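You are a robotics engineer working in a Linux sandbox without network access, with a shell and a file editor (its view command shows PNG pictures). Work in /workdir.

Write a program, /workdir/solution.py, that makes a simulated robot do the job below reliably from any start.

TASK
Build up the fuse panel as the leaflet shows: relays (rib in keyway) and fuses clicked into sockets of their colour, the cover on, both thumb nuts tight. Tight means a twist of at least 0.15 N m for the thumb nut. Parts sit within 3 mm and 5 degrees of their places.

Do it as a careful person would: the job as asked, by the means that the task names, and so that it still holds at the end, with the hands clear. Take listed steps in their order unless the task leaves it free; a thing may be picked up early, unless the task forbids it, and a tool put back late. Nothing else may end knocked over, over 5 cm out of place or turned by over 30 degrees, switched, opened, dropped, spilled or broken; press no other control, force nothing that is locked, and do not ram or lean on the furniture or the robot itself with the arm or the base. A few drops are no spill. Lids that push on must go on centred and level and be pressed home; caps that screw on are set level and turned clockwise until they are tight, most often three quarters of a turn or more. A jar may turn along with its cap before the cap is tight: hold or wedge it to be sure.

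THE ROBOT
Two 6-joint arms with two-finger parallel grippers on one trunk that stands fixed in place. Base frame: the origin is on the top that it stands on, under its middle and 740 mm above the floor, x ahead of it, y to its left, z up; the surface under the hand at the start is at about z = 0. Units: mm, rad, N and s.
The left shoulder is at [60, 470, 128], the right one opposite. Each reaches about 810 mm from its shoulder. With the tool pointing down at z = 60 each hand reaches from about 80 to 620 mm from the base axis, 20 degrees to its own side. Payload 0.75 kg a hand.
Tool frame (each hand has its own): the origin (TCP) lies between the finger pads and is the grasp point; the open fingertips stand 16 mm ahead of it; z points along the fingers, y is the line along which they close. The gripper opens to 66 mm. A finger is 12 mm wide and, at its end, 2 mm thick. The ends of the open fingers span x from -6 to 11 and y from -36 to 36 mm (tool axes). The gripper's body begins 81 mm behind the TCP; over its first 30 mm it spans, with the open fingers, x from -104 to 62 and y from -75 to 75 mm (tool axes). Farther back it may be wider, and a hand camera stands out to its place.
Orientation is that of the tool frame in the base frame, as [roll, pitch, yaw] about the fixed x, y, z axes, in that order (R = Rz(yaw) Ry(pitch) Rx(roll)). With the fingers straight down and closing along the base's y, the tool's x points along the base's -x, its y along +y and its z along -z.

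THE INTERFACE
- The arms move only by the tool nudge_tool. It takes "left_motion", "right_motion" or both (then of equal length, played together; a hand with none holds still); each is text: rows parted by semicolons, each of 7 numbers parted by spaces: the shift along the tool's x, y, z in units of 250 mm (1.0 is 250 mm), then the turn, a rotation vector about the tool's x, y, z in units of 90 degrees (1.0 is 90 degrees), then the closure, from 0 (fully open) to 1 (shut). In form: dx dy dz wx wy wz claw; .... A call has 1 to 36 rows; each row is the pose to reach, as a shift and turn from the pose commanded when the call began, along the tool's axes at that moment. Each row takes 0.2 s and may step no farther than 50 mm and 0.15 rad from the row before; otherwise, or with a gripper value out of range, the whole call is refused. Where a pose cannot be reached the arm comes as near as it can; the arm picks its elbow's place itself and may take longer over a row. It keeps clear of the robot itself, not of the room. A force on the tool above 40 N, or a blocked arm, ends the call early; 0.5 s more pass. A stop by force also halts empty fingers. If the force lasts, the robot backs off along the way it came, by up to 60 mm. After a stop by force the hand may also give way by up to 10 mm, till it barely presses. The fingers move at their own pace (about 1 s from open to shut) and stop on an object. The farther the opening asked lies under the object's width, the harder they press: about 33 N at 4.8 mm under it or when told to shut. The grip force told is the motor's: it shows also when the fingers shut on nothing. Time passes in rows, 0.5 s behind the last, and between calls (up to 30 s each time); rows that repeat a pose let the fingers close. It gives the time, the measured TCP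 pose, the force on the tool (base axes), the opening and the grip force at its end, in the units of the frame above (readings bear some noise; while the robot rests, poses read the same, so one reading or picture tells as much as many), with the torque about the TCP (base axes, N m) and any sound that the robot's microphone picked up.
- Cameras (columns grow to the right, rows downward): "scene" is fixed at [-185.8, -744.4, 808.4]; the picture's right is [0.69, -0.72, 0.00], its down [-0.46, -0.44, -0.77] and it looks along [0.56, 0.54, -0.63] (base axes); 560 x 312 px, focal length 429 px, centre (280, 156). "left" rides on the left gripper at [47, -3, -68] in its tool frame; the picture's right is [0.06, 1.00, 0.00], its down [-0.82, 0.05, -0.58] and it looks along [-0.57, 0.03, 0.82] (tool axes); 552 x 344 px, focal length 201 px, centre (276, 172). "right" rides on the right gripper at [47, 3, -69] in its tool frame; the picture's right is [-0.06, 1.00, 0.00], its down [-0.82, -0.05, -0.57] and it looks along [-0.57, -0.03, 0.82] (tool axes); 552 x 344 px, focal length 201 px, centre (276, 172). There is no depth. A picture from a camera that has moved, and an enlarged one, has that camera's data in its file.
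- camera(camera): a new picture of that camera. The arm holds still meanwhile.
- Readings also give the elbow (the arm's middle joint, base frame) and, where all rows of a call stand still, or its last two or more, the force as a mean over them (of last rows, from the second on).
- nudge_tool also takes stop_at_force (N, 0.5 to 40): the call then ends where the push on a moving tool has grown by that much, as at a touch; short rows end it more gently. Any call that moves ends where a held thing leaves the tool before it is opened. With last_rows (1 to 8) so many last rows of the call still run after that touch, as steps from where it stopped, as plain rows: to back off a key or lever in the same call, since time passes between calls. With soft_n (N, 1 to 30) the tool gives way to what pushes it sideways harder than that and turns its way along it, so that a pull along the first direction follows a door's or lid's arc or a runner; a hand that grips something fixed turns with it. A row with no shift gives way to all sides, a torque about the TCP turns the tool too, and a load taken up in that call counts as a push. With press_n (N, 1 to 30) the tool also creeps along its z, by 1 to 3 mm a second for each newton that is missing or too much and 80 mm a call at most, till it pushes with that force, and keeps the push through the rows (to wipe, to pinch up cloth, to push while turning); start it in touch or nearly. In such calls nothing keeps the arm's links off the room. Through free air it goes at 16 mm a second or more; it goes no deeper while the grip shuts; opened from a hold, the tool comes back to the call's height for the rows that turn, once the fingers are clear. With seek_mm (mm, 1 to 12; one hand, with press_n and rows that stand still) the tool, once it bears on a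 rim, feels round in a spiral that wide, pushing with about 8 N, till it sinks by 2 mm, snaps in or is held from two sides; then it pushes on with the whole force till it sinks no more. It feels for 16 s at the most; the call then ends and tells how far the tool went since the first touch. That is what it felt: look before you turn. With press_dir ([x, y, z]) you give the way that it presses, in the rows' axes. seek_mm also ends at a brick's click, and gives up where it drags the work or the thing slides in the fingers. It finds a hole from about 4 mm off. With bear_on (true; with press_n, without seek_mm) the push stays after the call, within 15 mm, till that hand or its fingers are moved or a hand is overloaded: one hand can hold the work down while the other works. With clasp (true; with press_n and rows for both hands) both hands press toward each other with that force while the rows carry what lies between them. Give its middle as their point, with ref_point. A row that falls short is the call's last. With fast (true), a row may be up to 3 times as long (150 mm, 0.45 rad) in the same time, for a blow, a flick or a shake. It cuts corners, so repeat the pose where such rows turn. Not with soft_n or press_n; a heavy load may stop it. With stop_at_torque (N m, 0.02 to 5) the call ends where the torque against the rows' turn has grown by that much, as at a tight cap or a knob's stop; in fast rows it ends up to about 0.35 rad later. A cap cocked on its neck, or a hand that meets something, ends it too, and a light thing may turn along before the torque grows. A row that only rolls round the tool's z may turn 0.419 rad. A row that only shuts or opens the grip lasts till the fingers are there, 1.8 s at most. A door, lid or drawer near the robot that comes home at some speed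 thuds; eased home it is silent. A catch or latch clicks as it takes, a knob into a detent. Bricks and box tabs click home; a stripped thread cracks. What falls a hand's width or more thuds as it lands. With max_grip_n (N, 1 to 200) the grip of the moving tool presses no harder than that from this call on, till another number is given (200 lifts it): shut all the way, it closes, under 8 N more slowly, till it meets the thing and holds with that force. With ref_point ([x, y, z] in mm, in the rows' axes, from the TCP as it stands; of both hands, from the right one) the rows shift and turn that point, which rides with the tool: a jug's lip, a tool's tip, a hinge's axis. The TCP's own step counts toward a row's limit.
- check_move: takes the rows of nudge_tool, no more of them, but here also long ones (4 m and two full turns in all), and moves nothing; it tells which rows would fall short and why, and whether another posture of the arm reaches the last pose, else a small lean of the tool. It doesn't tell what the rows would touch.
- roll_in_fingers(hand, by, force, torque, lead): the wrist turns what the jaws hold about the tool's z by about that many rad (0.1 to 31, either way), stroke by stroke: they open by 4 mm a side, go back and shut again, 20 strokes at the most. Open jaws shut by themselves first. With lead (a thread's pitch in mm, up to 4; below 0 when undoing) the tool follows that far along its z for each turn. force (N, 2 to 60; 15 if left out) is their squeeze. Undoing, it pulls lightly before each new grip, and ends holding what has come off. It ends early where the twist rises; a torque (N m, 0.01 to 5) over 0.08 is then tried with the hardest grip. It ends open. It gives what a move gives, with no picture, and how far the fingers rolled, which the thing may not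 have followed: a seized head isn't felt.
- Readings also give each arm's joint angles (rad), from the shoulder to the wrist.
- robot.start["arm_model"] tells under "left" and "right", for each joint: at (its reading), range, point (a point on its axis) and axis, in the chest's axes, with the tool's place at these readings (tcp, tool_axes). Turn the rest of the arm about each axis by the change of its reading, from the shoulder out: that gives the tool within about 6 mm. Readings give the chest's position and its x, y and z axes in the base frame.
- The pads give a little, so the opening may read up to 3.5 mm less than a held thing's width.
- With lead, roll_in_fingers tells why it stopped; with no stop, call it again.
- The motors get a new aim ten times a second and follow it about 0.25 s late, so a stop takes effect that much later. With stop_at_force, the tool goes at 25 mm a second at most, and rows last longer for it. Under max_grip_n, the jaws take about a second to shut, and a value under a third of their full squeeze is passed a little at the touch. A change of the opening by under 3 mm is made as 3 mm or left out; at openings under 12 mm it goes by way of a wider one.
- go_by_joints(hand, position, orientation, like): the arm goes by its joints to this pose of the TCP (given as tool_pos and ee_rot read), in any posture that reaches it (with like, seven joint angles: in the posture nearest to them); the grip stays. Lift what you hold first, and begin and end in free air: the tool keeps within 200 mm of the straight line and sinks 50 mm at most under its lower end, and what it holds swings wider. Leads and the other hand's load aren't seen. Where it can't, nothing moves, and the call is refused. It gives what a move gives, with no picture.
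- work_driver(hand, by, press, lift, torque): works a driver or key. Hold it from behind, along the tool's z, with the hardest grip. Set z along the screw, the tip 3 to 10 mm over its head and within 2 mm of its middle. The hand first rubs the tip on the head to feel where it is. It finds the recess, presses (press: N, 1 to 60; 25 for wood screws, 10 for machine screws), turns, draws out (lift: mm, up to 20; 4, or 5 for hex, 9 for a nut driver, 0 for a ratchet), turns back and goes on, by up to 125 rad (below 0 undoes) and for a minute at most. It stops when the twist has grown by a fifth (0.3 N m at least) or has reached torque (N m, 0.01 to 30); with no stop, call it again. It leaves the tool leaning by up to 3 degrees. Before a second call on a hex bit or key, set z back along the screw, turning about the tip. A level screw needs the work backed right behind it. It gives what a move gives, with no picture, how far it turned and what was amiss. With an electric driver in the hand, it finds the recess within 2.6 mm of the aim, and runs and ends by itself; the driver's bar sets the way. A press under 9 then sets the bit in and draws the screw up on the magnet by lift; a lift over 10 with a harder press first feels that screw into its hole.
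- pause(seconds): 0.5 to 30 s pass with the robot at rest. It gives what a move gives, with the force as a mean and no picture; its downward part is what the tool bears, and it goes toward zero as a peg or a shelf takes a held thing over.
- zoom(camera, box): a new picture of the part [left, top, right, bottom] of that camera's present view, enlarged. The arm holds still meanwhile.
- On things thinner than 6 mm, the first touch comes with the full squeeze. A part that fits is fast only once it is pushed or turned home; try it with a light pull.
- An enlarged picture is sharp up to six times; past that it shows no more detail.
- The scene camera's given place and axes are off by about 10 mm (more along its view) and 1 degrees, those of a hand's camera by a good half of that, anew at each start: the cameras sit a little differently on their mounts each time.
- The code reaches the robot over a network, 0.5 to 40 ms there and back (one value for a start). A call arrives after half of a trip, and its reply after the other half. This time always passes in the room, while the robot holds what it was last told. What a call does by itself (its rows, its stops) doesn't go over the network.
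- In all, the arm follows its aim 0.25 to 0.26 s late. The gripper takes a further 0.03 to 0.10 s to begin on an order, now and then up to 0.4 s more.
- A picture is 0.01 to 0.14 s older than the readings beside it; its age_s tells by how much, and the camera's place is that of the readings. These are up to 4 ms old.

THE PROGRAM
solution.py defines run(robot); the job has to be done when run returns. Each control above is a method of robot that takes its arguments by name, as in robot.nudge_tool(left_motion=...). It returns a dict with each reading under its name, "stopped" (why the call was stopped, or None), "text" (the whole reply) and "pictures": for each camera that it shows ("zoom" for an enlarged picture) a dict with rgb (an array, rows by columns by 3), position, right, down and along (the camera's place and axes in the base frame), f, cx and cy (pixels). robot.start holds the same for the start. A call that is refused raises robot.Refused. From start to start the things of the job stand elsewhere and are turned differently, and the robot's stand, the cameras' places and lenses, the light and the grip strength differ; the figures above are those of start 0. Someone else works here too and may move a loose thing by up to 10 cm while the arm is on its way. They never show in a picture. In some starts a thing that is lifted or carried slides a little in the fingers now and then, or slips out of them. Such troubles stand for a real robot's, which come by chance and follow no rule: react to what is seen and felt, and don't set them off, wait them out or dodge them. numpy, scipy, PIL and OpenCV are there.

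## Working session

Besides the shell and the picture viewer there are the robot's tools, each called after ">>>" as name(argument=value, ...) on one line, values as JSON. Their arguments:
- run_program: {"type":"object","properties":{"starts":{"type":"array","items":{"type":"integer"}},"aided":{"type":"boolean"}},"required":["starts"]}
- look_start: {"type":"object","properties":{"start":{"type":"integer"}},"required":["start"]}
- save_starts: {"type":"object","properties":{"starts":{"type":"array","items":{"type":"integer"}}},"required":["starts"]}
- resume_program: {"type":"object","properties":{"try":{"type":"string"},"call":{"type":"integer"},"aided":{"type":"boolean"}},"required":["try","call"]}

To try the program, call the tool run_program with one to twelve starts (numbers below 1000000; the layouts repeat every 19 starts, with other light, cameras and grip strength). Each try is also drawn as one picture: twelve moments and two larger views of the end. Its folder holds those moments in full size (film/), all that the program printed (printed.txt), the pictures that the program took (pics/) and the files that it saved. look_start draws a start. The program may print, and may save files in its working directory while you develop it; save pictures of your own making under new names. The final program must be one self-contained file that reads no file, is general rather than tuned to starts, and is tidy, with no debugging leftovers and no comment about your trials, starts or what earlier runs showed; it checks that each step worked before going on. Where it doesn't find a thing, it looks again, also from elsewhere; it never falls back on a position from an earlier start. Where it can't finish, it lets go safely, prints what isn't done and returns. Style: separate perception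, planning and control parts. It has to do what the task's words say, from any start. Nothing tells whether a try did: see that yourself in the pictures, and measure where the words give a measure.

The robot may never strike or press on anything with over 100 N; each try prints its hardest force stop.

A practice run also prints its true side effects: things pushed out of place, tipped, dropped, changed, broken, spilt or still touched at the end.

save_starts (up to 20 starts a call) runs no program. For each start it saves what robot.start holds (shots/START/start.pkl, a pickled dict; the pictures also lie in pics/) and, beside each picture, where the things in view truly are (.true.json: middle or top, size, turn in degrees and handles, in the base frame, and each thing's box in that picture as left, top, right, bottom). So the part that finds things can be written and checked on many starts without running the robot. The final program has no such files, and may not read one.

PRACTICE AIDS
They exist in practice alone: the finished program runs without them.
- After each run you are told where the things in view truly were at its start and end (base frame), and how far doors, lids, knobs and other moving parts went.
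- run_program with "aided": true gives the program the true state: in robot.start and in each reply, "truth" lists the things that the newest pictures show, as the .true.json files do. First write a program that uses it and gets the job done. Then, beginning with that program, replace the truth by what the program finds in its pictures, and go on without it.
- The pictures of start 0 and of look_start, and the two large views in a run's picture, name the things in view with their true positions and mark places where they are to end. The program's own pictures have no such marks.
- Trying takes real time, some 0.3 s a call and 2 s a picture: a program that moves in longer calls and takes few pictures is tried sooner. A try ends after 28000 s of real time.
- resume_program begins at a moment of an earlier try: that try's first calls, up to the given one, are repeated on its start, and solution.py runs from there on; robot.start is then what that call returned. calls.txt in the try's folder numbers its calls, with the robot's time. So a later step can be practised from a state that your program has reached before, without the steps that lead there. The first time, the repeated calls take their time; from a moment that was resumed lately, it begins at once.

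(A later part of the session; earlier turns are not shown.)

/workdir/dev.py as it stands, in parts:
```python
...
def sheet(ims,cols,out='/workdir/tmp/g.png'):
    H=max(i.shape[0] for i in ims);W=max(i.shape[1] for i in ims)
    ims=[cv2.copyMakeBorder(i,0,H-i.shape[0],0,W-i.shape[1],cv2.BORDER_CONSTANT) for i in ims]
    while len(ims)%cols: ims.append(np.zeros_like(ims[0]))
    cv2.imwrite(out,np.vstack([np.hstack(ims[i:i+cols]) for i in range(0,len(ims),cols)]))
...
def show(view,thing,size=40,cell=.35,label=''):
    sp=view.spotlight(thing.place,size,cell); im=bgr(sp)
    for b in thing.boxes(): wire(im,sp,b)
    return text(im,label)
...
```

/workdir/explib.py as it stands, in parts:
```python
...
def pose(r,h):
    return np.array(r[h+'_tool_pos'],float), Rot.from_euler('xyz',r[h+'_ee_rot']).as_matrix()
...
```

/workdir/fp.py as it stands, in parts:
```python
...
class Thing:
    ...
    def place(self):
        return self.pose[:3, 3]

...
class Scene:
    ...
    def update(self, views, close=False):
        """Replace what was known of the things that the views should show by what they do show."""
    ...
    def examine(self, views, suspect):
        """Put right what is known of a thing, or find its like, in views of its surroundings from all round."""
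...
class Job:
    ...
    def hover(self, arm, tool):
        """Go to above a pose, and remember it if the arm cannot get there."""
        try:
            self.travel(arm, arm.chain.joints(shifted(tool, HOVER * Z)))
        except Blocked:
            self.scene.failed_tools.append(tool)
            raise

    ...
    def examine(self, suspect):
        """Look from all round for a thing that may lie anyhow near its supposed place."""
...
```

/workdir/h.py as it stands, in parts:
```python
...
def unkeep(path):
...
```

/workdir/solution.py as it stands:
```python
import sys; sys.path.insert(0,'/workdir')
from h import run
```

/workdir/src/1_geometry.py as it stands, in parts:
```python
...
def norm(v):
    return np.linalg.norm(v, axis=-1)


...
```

```bash
cd /workdir && cat > t46.py <<'E'
from h import *
ims=[]
for f in sys.argv[1:]:
    views,sc,sus=unkeep(f); t=time.time(); sc.examine(views,sus)
    near=sorted([x for x in sc.things if x.sort==sus.sort and norm((x.place-sus.place)[:2])<115],key=lambda x:norm(x.place-sus.place)-100*x.odd)
    print(f,sus,sus.place.round(),[(x is sus,x.odd,round(float(x.score),2),x.place.round(),x.pose[2,:3].round(2)) for x in near],f'{time.time()-t:.1f}s')
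    th=near[0] if near else sus
    for v in views[:5]: ims.append(show(v,th,40 if near else 80,.35 if near else .7,f[-16:-4]))
    ims+=[np.zeros_like(ims[0])]*(5-len(views))
sheet(ims,5)
E
python3 t46.py runs/050_start190/exa0249.pkl; sed -n 29,36p runs/050_start190/log.txt | cut -c1-200; grep -n "EXAMINE\|TROUBLE\|DROP" runs/050_start191/log.txt | cut -c1-200
```

```text
249  take purple relay [90. 42. 12.] right cost 1.8 open 45 tilt 52 -> [ 130. -140.   14.]
253    SHORT nudge_tool
254    SHORT nudge_tool
254    settle x1 [ 1.3  1.5 10.4] F [0.5 0.2 1.6]
255    SHORT nudge_tool
256    SHORT nudge_tool
256    settle x1 [ 1.   1.  33.6] F [1.1 1.1 1.8]
257   TROUBLE the fingers missed the purple relay [90. 42. 12.]
10:190   TROUBLE the fingers missed the purple relay [151. 266.  13.]
13:217   EXAMINE 3.4s 5v purple relay known [156. 267.  14.] [ 0.  1. -0.] 0.87 -> ['same 0.87 [156. 267.  14.] [ 0.  1. -0.]']
17:221   TROUBLE the purple relay does not lie as expected [156. 267.  14.]
23:261   EXAMINE 3.6s 5v purple relay known [154. 346.  14.] [-0.  1.  0.] 0.75 -> ['same 0.75 [154. 346.  14.] [-0.  1.  0.]']
66:355   DROP white relay [363.  69. 115.] 0.0
67:356   TROUBLE the white relay slipped from the fingers [361.  72. 104.]
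70:382   EXAMINE 6.1s 5v white relay known [311.  25.  53.] [ 0. -1. -0.] 0.62 -> ['odd 0.62 [285.  73.  12.] [ 0. -0.  1.]']
89:425   TROUBLE the white relay does not lie as expected [ 130. -200.   14.]
92:450   EXAMINE 3.2s 5v white relay known [ 130. -200.   14.] [-0. -1.  0.] 0.83 -> ['same 0.83 [ 130. -200.   14.] [-0. -1.  0.]']
100:465   DROP white relay [ 238. -122.  106.] 0.0
101:466   TROUBLE the white relay slipped from the fingers [ 239. -125.   95.]
105:497   EXAMINE 4.0s 5v white relay known [ 312. -105.   52.] [ 0.  1. -0.] 0.54 -> ['odd 0.55 [ 307. -102.   49.] [ 0.59 -0.52 -0.62]']
120:530   DROP white relay [ 127. -192.  114.] 0.0
121:531   TROUBLE the white relay slipped from the fingers [ 130. -200.  105.]
124:558   EXAMINE 3.4s 5v white relay known [ 178. -127.   24.] [-0. -0.  1.] 0.81 -> ['same 0.81 [ 178. -127.   24.] [-0. -0.  1.]']
238:776   DROP blue relay [237. -52. 132.] 0.0
239:777   TROUBLE the blue relay slipped from the fingers [234. -39. 121.]
245:818   EXAMINE 0.3s 5v blue relay  [234. -39. 121.] [0. 0. 1.] 0.00 -> []
246:838   EXAMINE 0.2s 5v blue relay  [270. -34.  19.] [0. 0. 1.] 0.00 -> []
247:858   EXAMINE 0.4s 5v blue relay  [ 270. -169.   19.] [0. 0. 1.] 0.00 -> []
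248:878   EXAMINE 0.2s 5v blue relay  [250. 153.  11.] [0. 0. 1.] 0.00 -> []
249:898   EXAMINE 0.2s 5v blue relay  [334. 152.  11.] [0. 0. 1.] 0.00 -> []
261:983   DROP blue relay [303.  86. 119.] 0.0
262:984   TROUBLE the blue relay slipped from the fingers [301.  83. 108.]
265:1011   EXAMINE 3.7s 5v blue relay known [250. 120.  35.] [ 0. -1.  0.] 0.84 -> ['odd 0.50 [250. 120.  34.] [ 0.    1.   -0.02]']
441:1369   DROP yellow fuse [134. -98.  59.] 0.0
442:1370   TROUBLE the yellow fuse slipped from the fingers [ 132. -100.   47.]
448:1411   EXAMINE 2.7s 5v yellow fuse known [ 116. -103.    5.] [-1.  0.  0.] 0.91 -> ['same 0.91 [ 116. -103.    5.] [-1.  0.  0.]']
449:1431   EXAMINE 0.2s 5v yellow fuse  [ 132. -100.   47.] [0. 0. 1.] 0.00 -> ['other 0.91 [ 116. -103.    5.] [-1.  0.  0.]']
450:1451   EXAMINE 0.2s 5v yellow fuse  [270. -34.  19.] [0. 0. 1.] 0.00 -> []
451:1472   EXAMINE 0.2s 5v yellow fuse  [ 270. -169.   19.] [0. 0. 1.] 0.00 -> []
495:1562   DROP orange fuse [ 124. -108.  111.] 0.0
496:1563   TROUBLE the orange fuse slipped from the fingers [ 135. -102.   98.]
502:1604   EXAMINE 2.5s 5v orange fuse known [ 128. -103.    4.] [-1.  0.  0.] 0.91 -> ['same 0.91 [ 128. -103.    4.] [-1.  0.  0.]']
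572:1747   DROP blue fuse [205.  67. 111.] 0.0
573:1748   TROUBLE the blue fuse slipped from the fingers [205.  69.  98.]
579:1789   EXAMINE 2.2s 5v blue fuse known [179.  70.   4.] [-1. -0.  0.] 0.92 -> ['same 0.92 [179.  70.   4.] [-1. -0.  0.]']Traceback (most recent call last):
  File "/workdir/t46.py", line 4, in <module>
    views,sc,sus=unkeep(f); t=time.time(); sc.examine(views,sus)
                 ~~~~~~^^^
  File "/workdir/h.py", line 71, in unkeep
    return fix(U(open(path,'rb')).load())
                 ~~~~^^^^^^^^^^^
FileNotFoundError: [Errno 2] No such file or directory: 'runs/050_start190/exa0249.pkl'
```

View /workdir/tmp/g.png

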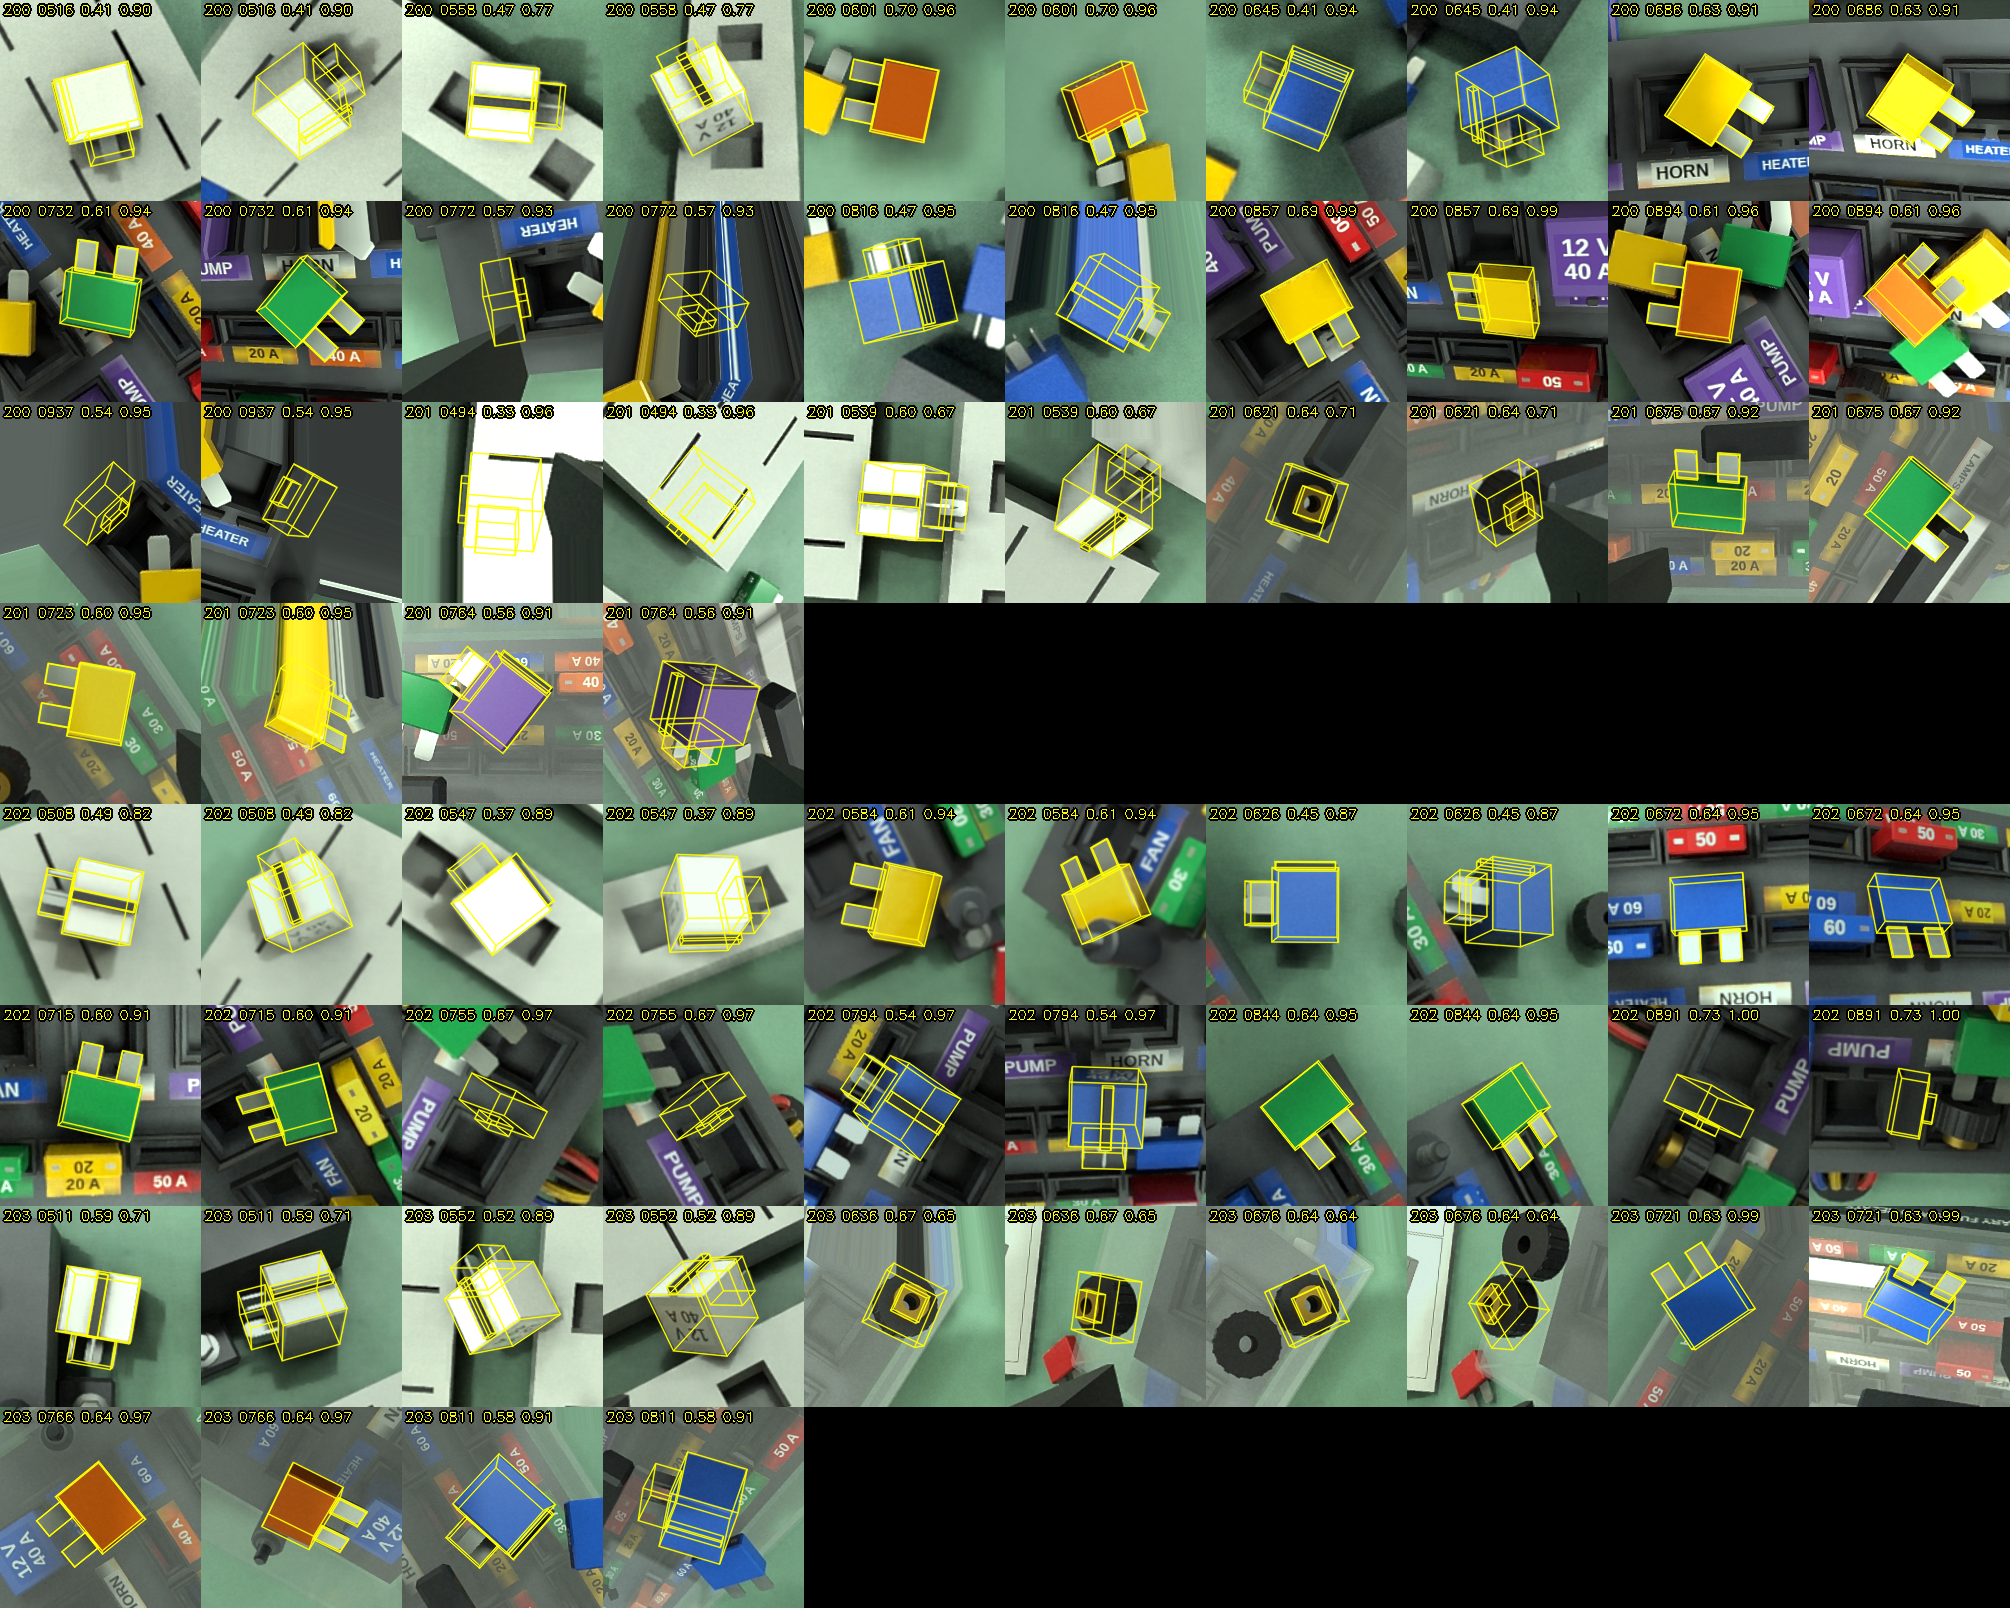

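```bash
cd /workdir && for s in 190 191 192 193; do echo $s; ls runs/050_start$s | sed -E 's/[0-9]+//' | sort | uniq -c | tr '\n' ' '; du -sh runs/050_start$s; done; ls runs/049_start200 | sed -E 's/[0-9]+//' | sort | uniq -c | tr '\n' ' '; df -h . | tail -1; ls -la src fp.py solution.py old/*.py | tail -30
```

```text
190
      1 calls.txt     150 d_exam.jpg       2 d_hover.jpg     155 d_update.jpg       1 film.png       2 hov.pkl       1 log.txt       1 printed.txt       1 sends.pkl       1 solution.py     151 upd.pkl 219M	runs/050_start190
191
      1 calls.txt      18 d_exam.jpg      20 d_hand.jpg      45 d_hover.jpg      20 d_sight.jpg      57 d_update.jpg       1 film.png      45 hov.pkl       1 log.txt       1 printed.txt       1 sends.pkl       1 solution.py      37 upd.pkl 116M	runs/050_start191
192
      1 calls.txt      21 d_exam.jpg      19 d_hand.jpg      45 d_hover.jpg      19 d_sight.jpg     188 d_update.jpg       1 film.png      45 hov.pkl       1 log.txt       1 printed.txt       1 sends.pkl       1 solution.py     168 upd.pkl 378M	runs/050_start192
193
      1 calls.txt     107 d_exam.jpg       4 d_hand.jpg      23 d_hover.jpg       4 d_sight.jpg      88 d_update.jpg       1 film.png      23 hov.pkl       1 log.txt       1 printed.txt       1 sends.pkl       1 solution.py      35 upd.pkl 90M	runs/050_start193
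      1 calls.txt       5 d_hand.jpg      19 d_hover.jpg       5 d_sight.jpg      15 d_update.jpg       1 film.png       5 hand.pkl      19 hov.pkl       1 log.txt       1 printed.txt       1 sends.pkl       1 solution.py      15 upd.pkl /dev/vda        252G   29G   53G  36% /
-rw-r--r-- 1 agent agent   1413 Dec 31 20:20 old/col.py
-rw-r--r-- 1 agent agent     60 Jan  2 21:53 old/dev_wrapper.py
-rw-r--r-- 1 agent agent 115507 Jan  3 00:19 old/fp_ctx10a.py
-rw-r--r-- 1 agent agent 117074 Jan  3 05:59 old/fp_ctx11_start.py
-rw-r--r-- 1 agent agent 117747 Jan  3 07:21 old/fp_ctx12_start.py
-rw-r--r-- 1 agent agent 106547 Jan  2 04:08 old/fp_ctx6.py
-rw-r--r-- 1 agent agent 109840 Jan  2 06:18 old/fp_ctx7.py
-rw-r--r-- 1 agent agent 114741 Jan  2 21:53 old/fp_ctx9a.py
-rw-r--r-- 1 agent agent   1321 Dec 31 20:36 old/fr1.py
-rw-r--r-- 1 agent agent    592 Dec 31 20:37 old/fr2.py
-rw-r--r-- 1 agent agent    898 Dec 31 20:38 old/fr3.py
-rw-r--r-- 1 agent agent    772 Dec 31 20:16 old/geo1.py
-rw-r--r-- 1 agent agent   3152 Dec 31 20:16 old/geo2.py
-rw-r--r-- 1 agent agent   1119 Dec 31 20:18 old/geo3.py
-rw-r--r-- 1 agent agent   2817 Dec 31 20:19 old/geo4.py
-rw-r--r-- 1 agent agent    631 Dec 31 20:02 old/mont.py
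-rw-r--r-- 1 agent agent     60 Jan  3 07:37 solution.py

src:
total 152
drwxr-xr-x  2 agent agent  4096 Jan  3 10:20 .
drwxr-xr-x 10 agent agent  4096 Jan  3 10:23 ..
-rw-r--r--  1 agent agent  3874 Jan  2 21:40 1_geometry.py
-rw-r--r--  1 agent agent 12202 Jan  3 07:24 2_shapes.py
-rw-r--r--  1 agent agent 15623 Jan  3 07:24 3_control.py
-rw-r--r--  1 agent agent 45677 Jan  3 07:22 4_perception.py
-rw-r--r--  1 agent agent  8864 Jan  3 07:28 5_scene.py
-rw-r--r--  1 agent agent  8457 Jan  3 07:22 6_planning.py
-rw-r--r--  1 agent agent 14723 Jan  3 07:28 7_moves.py
-rw-r--r--  1 agent agent 22724 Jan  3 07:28 8_job.py
```

```bash
cd /workdir && grep -n "EXAMINE\|TROUBLE\|DROP\| take\|heard" runs/050_start193/log.txt | cut -c1-190 | head -50; ls runs/035_start47 | sed -E 's/[0-9]+//' | sort | uniq -c | tr '\n' ' '; ls runs/*/state*.pkl | wc -l
```

```text
6:168  take white relay [358. 103.  14.] left cost 1.2 open 45 tilt 20 -> [90. 60. 14.]
14:185  take white relay [90. 60. 14.] right cost 0.7 open 45 tilt 49 -> white relay in row 1, place 2 from the right
20:202    heard thud nudge_tool
21:202   DROP white relay [227. -46. 136.] 0.0
22:203   TROUBLE the white relay slipped from the fingers [225. -34. 125.]
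28:244   EXAMINE 0.2s 5v white relay  [225. -34. 125.] [0. 0. 1.] 0.00 -> []
29:266   EXAMINE 3.5s 5v white relay  [277.  18.  19.] [0. 0. 1.] 0.00 -> []
30:286   EXAMINE 3.1s 5v white relay  [ 277. -117.   19.] [0. 0. 1.] 0.00 -> []
34:292  take blue relay [373. 413.  14.] left cost 1.4 open 45 tilt 0 -> [150. 220.  14.]
40:305   DROP blue relay [193. 257. 118.] 0.0
41:306   TROUBLE the blue relay slipped from the fingers [191. 255. 106.]
47:347   EXAMINE 5.3s 5v blue relay known [227. 285.  14.] [ 0.  1. -0.] 0.67 -> ['odd 0.57 [226. 288.  16.] [-0.97  0.25 -0.  ]']
49:347  take blue relay [226. 288.  16.] left cost 2.9 open 50 tilt 38 -> [130. 100.  14.]
54:360   DROP blue relay [210. 195. 112.] 0.0
55:361   TROUBLE the blue relay slipped from the fingers [221. 197. 106.]
61:402   EXAMINE 3.7s 5v blue relay known [404. 131.  14.] [-0.  1.  0.] 0.80 -> ['odd 0.56 [403. 131.  13.] [-0.03 -1.    0.01]']
63:402  take blue relay [403. 131.  13.] left cost 0.9 open 45 tilt 19 -> [410.  40.  14.]
70:423  take blue relay [410.  40.  14.] left cost 0.9 open 45 tilt 0 -> [150. 220.  14.]
78:438  take blue relay [150. 220.  14.] left cost 0.7 open 45 tilt 49 -> blue relay in row 1, place 1 from the right
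97:480    heard snap nudge_tool
104:488  take blue relay [ 88. 336.  14.] left cost 2.6 open 50 tilt 38 -> [150. 220.  14.]
112:505  take blue relay [150. 220.  14.] right cost 0.8 open 45 tilt 49 -> blue relay in row 1, place 5 from the right
131:549    heard snap nudge_tool
138:556  take white relay [396. 367.  14.] left cost 2.1 open 50 tilt 0 -> [410.  40.  14.]
146:573  take white relay [410.  40.  14.] right cost 0.8 open 45 tilt 49 -> white relay in row 1, place 2 from the right
148:579   TROUBLE the white relay does not lie as expected [410.  40.  14.]
154:620   EXAMINE 3.6s 5v white relay known [409.  45.  14.] [0. 1. 0.] 0.72 -> ['odd 0.46 [410.  41.  22.] [0.01 1.   0.04]']
155:640   EXAMINE 0.4s 5v white relay known [ 213. -173.   14.] [-0.  1.  0.] 0.55 -> []
156:662   EXAMINE 0.2s 5v white relay  [410.  40.  14.] [0. 0. 1.] 0.00 -> ['odd 0.46 [410.  41.  22.] [0.01 1.   0.04]']
157:684   EXAMINE 3.6s 5v white relay  [277.  18.  19.] [0. 0. 1.] 0.00 -> []
158:706   EXAMINE 6.0s 5v white relay  [339. 206.  10.] [0. 0. 1.] 0.00 -> []
159:726   EXAMINE 6.4s 5v white relay  [ 277. -117.   19.] [0. 0. 1.] 0.00 -> []
161:726  take white relay [410.  41.  22.] left cost 0.9 open 45 tilt 22 -> [430.   0.  14.]
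166:740   DROP white relay [423.  17.  66.] 0.0
167:741   TROUBLE the white relay slipped from the fingers [422.  15.  54.]
173:782   EXAMINE 4.3s 5v white relay known [428.  85.  14.] [ 0. -1. -0.] 0.82 -> ['same 0.82 [428.  85.  14.] [ 0.01 -1.   -0.  ]']
174:803   EXAMINE 3.2s 5v white relay known [517. 193.  14.] [ 0. -1.  0.] 0.70 -> ['same 0.70 [517. 193.  14.] [ 0. -1.  0.]']
175:825   EXAMINE 2.1s 5v dark thumb nut known [ 134. -156.   10.] [ 0. -0.  1.] 0.57 -> ['odd 0.69 [ 136. -155.    9.] [-0.    0.03  1.  ]']
177:825  take dark thumb nut [ 136. -155.    9.] right cost 1.1 open 38 tilt 2 -> [90. 60. 10.]
186:848  take white relay [517. 193.  14.] left cost 0.9 open 45 tilt 49 -> white relay in row 1, place 2 from the right
188:852   TROUBLE the white relay does not lie as expected [517. 193.  14.]
194:892   EXAMINE 3.4s 5v white relay  [517. 193.  14.] [0. 0. 1.] 0.00 -> []
195:912   EXAMINE 6.4s 5v white relay  [339. 206.  10.] [0. 0. 1.] 0.00 -> []
196:933   EXAMINE 5.7s 5v white relay  [398. 326.  10.] [0. 0. 1.] 0.00 -> []
200:937  take white relay [429.  85.  14.] left cost 0.7 open 45 tilt 0 -> [150. 120.  14.]
208:952  take white relay [150. 120.  14.] left cost 0.7 open 45 tilt 49 -> white relay in row 1, place 2 from the right
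227:995    heard snap nudge_tool
234:1003  take purple relay [568. 229.  14.] left cost 2.3 open 50 tilt 20 -> [150. 180.  14.]
242:1023  take purple relay [150. 180.  14.] right cost 0.8 open 45 tilt 49 -> purple relay in row 1, place 3 from the right
248:1038   DROP purple relay [216.  33.  96.] 0.0
      1 calls.txt      20 d_hand.jpg      35 d_hover.jpg      20 d_sight.jpg      23 d_update.jpg       1 film.png      20 hand.pkl      35 hov.pkl       1 log.txt       1 printed.txt       1 sends.pkl       1 solution.py      77 state.pkl      23 upd.pkl 2993
```

```bash
cd /workdir && awk '/DROP dark/{f=1} f' runs/050_start192/log.txt | grep "EXAMINE\|TROUBLE\|DROP\| take\|heard\|FITTED" | cut -c1-190 | head -40; grep -c "update" runs/050_start192/log.txt; tail -12 runs/050_start192/log.txt | cut -c1-200
```

```text
1938   DROP dark thumb nut [260. -69. 139.] 0.0
1939   TROUBLE the dark thumb nut slipped from the fingers [260. -69. 128.]
1956   TROUBLE the right thumb nut is not on its stud [278. -69.  81.]
1996   EXAMINE 2.5s 5v dark thumb nut  [278. -69.  81.] [0. 0. 1.] 0.00 -> []
2016   EXAMINE 2.2s 5v dark thumb nut  [277. -13.  19.] [0. 0. 1.] 0.00 -> []
2038   EXAMINE 4.0s 5v dark thumb nut  [275. 122.  19.] [0. 0. 1.] 0.00 -> []
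2042  take dark thumb nut [ 430. -143.   10.] right cost 0.4 open 38 tilt 0 -> right thumb nut
2058   DROP dark thumb nut [282. -35. 177.] 0.0
2059   TROUBLE the dark thumb nut slipped from the fingers [282. -35. 166.]
2100   EXAMINE 2.8s 5v dark thumb nut  [282. -35. 166.] [0. 0. 1.] 0.00 -> ['odd 0.62 [286. -13.  79.] [0.   0.01 1.  ]']
2100  take dark thumb nut [286. -13.  79.] right cost 0.2 open 38 tilt 1 -> [130.   0.  10.]
2128   TROUBLE the right thumb nut is not on its stud [278. -69.  81.]
2168   EXAMINE 2.4s 5v dark thumb nut  [278. -69.  81.] [0. 0. 1.] 0.00 -> []
2188   EXAMINE 2.3s 5v dark thumb nut  [277. -13.  19.] [0. 0. 1.] 0.00 -> []
2210   EXAMINE 2.5s 5v dark thumb nut  [275. 122.  19.] [0. 0. 1.] 0.00 -> []
2210  take dark thumb nut [130.   0.  10.] left cost 0.3 open 38 tilt 0 -> left thumb nut
2318   FITTED left thumb nut True
3523  take dark thumb nut [371. -15.  10.] right cost 0.6 open 38 tilt 0 -> [130. -60.  10.]
3527   TROUBLE the dark thumb nut does not lie as expected [371. -15.  10.]
3569   EXAMINE 3.8s 5v dark thumb nut  [371. -15.  10.] [0. 0. 1.] 0.00 -> []
3589   EXAMINE 3.4s 5v dark thumb nut  [277. -13.  19.] [0. 0. 1.] 0.00 -> []
3611   EXAMINE 4.2s 5v dark thumb nut  [275. 122.  19.] [0. 0. 1.] 0.00 -> []
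210
4177   update 0.4s [] missing ['dark thumb nut']
4182   update 0.4s [] missing ['dark thumb nut']
4182 == advance sim 5697 wall 4526
4246   update 16.9s ['dat 0.68 [344 546  12]'] missing []
4246 == advance sim 5757 wall 4597
4252   update 0.3s [] missing ['dark thumb nut']
4257   update 0.4s [] missing ['dark thumb nut']
4262   update 0.4s [] missing ['dark thumb nut']
4267   update 1.0s [] missing ['dark thumb nut']
4267 == advance sim 5802 wall 4625
4329   update 20.1s ['dat 0.64 [ 113 -270   12]', 'dat 0.62 [ 130 -227   12]'] missing []
4329 == park sim 5860 wall 4697
```

```bash
cd /workdir && grep -n "update" runs/050_start193/log.txt | head -16 | sed -E "s/'//g; s/  +/ /g" | cut -c1-620; ls runs/050_start190/*exam.jpg | head -2; python3 - <<'E'
from h import *
fs=[sorted(glob.glob('runs/050_start190/*exam.jpg'))[0],'runs/050_start191/d0382_exam.jpg','runs/050_start191/d0497_exam.jpg','runs/050_start191/d0558_exam.jpg','runs/050_start191/d1011_exam.jpg','runs/050_start193/d0620_exam.jpg']
sheet([cv2.imread(f) for f in fs],3)
E
```

```text
2:162 update 46.9s [blf 0.94 [131 -1 5], yef 0.91 [423 194 5], yef 0.91 [124 138 4], yef 0.90 [454 254 4], orf 0.88 [110 -77 4], grf 0.88 [ 66 239 4], grf 0.86 [534 351 5], blf 0.85 [417 39 5], orf 0.84 [226 437 5], grf 0.84 [528 299 4], blr 0.83 [374 413 14], ref 0.81 [411 130 4], whr 0.81 [357 103 14], pur 0.79 [568 229 14], ref 0.79 [ 45 163 4], blr 0.78 [ 88 338 14], whr 0.73 [396 367 14], dat 0.68 [ 557 -332 10], dac 0.63 [ 280 -433 47], dat 0.56 [ 137 -155 10]] missing []
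4:168 update 4.2s [ref 0.89 [412 130 4], whr 0.85 [358 103 14]] missing []
24:209 update 0.2s [] missing [white relay]
25:214 update 3.6s [blf 0.91 [129 3 5], blf 0.91 [417 36 5], yef 0.87 [422 195 4], orf 0.84 [106 -81 5], ref 0.82 [411 129 4], dat 0.71 [ 135 -155 10]] missing [white relay]
26:219 update 1.4s [blf 0.89 [129 3 4], yef 0.83 [122 137 5], orf 0.82 [108 -80 5], dat 0.58 [ 135 -154 10]] missing [white relay]
27:224 update 2.4s [blf 0.90 [129 3 4], yef 0.86 [423 196 4], orf 0.83 [106 -81 5], ref 0.83 [411 130 4], dat 0.74 [ 135 -155 10], blf 0.51 [417 36 5]] missing [white relay]
32:292 update 1.1s [blr 0.86 [373 413 14], whr 0.65 [396 367 14]] missing [white relay]
43:312 update 0.8s [] missing [blue relay, white relay]
44:317 update 2.5s [grf 0.85 [ 65 239 4], ref 0.82 [ 46 162 4], whr 0.73 [396 368 14], blr 0.67 [227 285 14]] missing [white relay, yellow fuse]
45:322 update 2.9s [blr 0.76 [ 88 336 14], blr 0.64 [227 285 14], grf 0.47 [ 65 238 4]] missing [white relay, blue fuse, yellow fuse, red fuse]
46:327 update 2.8s [orf 0.86 [225 435 5], ref 0.84 [ 46 162 4], grf 0.81 [ 65 238 4], blr 0.75 [ 87 336 14], blr 0.67 [227 285 14]] missing [white relay, blue fuse, yellow fuse, red fuse]
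57:367 update 0.2s [] missing [blue relay, white relay, blue fuse, yellow fuse, red fuse]
58:372 update 3.7s [yef 0.88 [123 137 5], grf 0.83 [526 300 4], yef 0.80 [454 254 5], grf 0.74 [532 352 4], whr 0.57 [396 367 14], orf 0.54 [108 -81 4], blf 0.50 [130 3 4]] missing [blue relay, white relay, blue fuse, red fuse]
59:377 update 3.1s [yef 0.86 [123 137 5], grf 0.84 [ 65 238 4], blr 0.80 [404 131 14], blr 0.66 [ 89 333 14]] missing [white relay, blue fuse, red fuse]
60:382 update 2.0s [yef 0.87 [122 136 5], orf 0.81 [107 -82 4], grf 0.77 [ 64 238 4], blf 0.74 [130 3 4], whr 0.59 [395 367 14]] missing [white relay, blue fuse, red fuse]
102:488 update 0.7s [blr 0.81 [ 88 336 14], grf 0.77 [ 64 238 4]] missing [white relay, blue fuse, red fuse]
runs/050_start190/d0249_exam.jpg
runs/050_start190/d0287_exam.jpg
```

View /workdir/tmp/g.png

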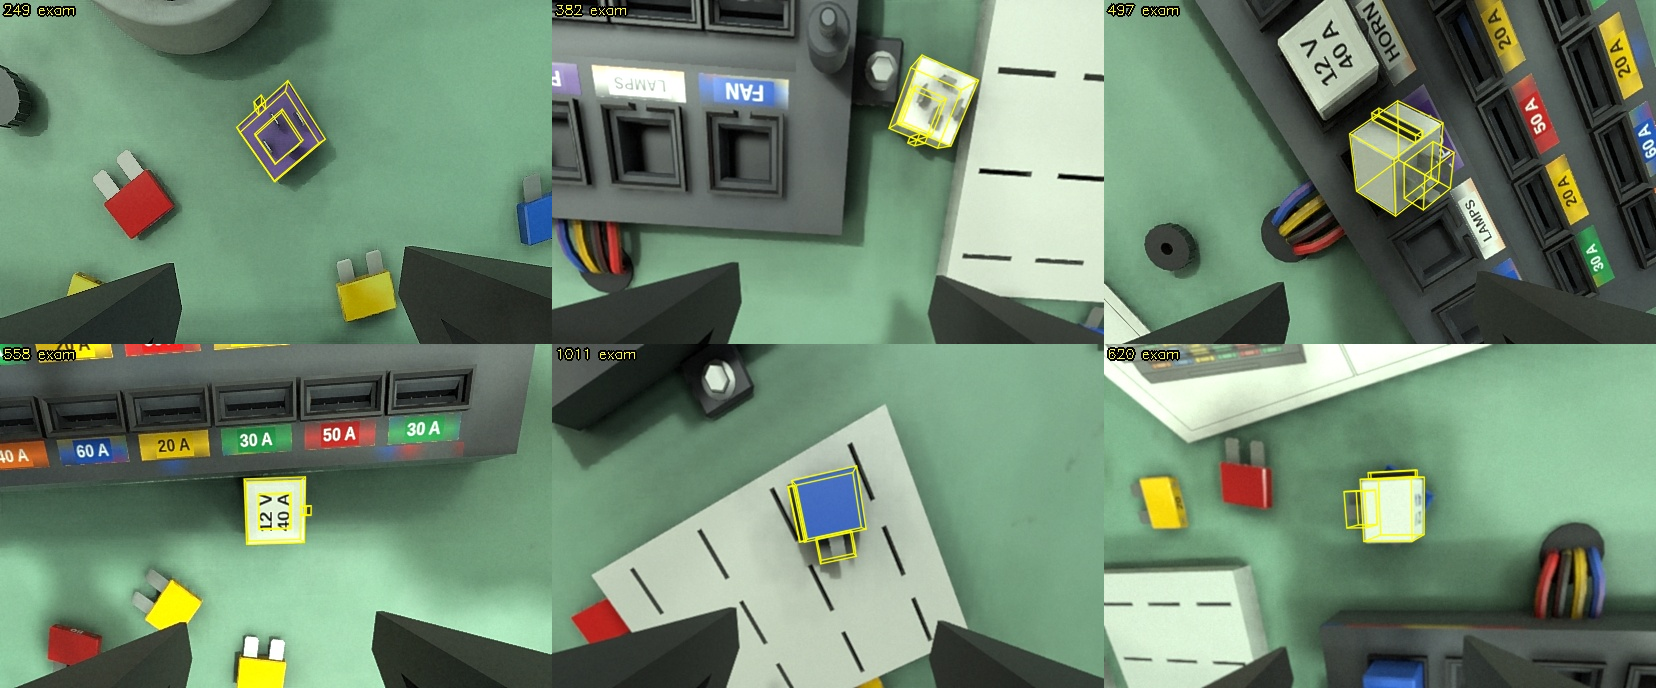

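View /workdir/runs/050_start192/film.png

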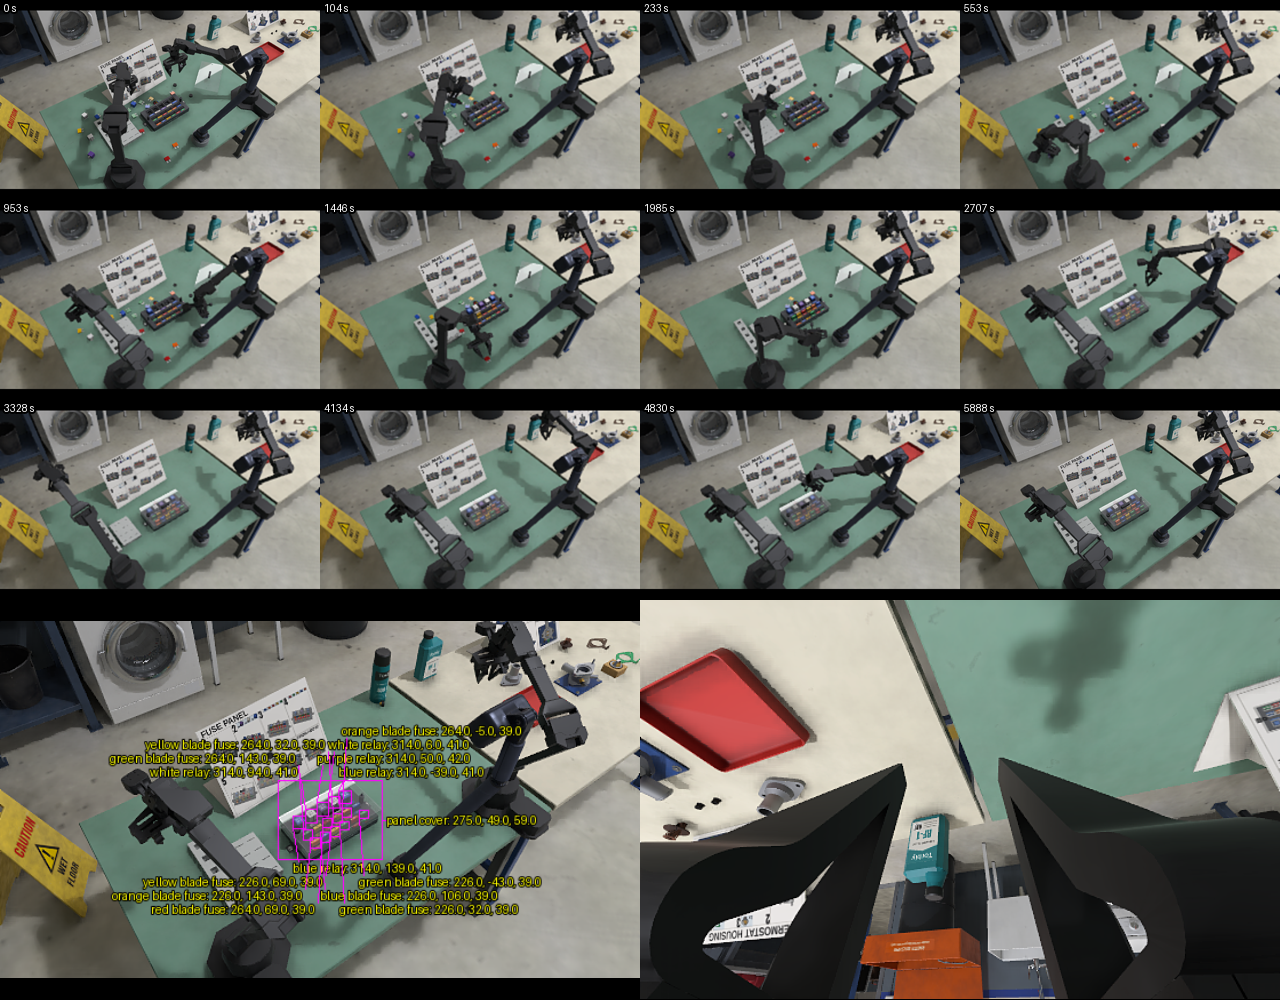

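```bash
cd /workdir && ls runs/050_start192/d19[4-9]* runs/050_start192/d35[12]*; python3 - <<'E'
from h import *
d='runs/050_start192/'
fs=sorted(glob.glob(d+'d196*update.jpg'))[:2]+[d+'d1996_exam.jpg',d+'d2016_exam.jpg']+glob.glob(d+'d352*hover.jpg')+[d+'d3569_exam.jpg']
sheet([cv2.imread(f) for f in fs],3)
E
```

```text
runs/050_start192/d1945_update.jpg
runs/050_start192/d1961_update.jpg
runs/050_start192/d1966_update.jpg
runs/050_start192/d1971_update.jpg
runs/050_start192/d1976_update.jpg
runs/050_start192/d1996_exam.jpg
runs/050_start192/d3519_update.jpg
runs/050_start192/d3523_update.jpg
runs/050_start192/d3527_hover.jpg
```

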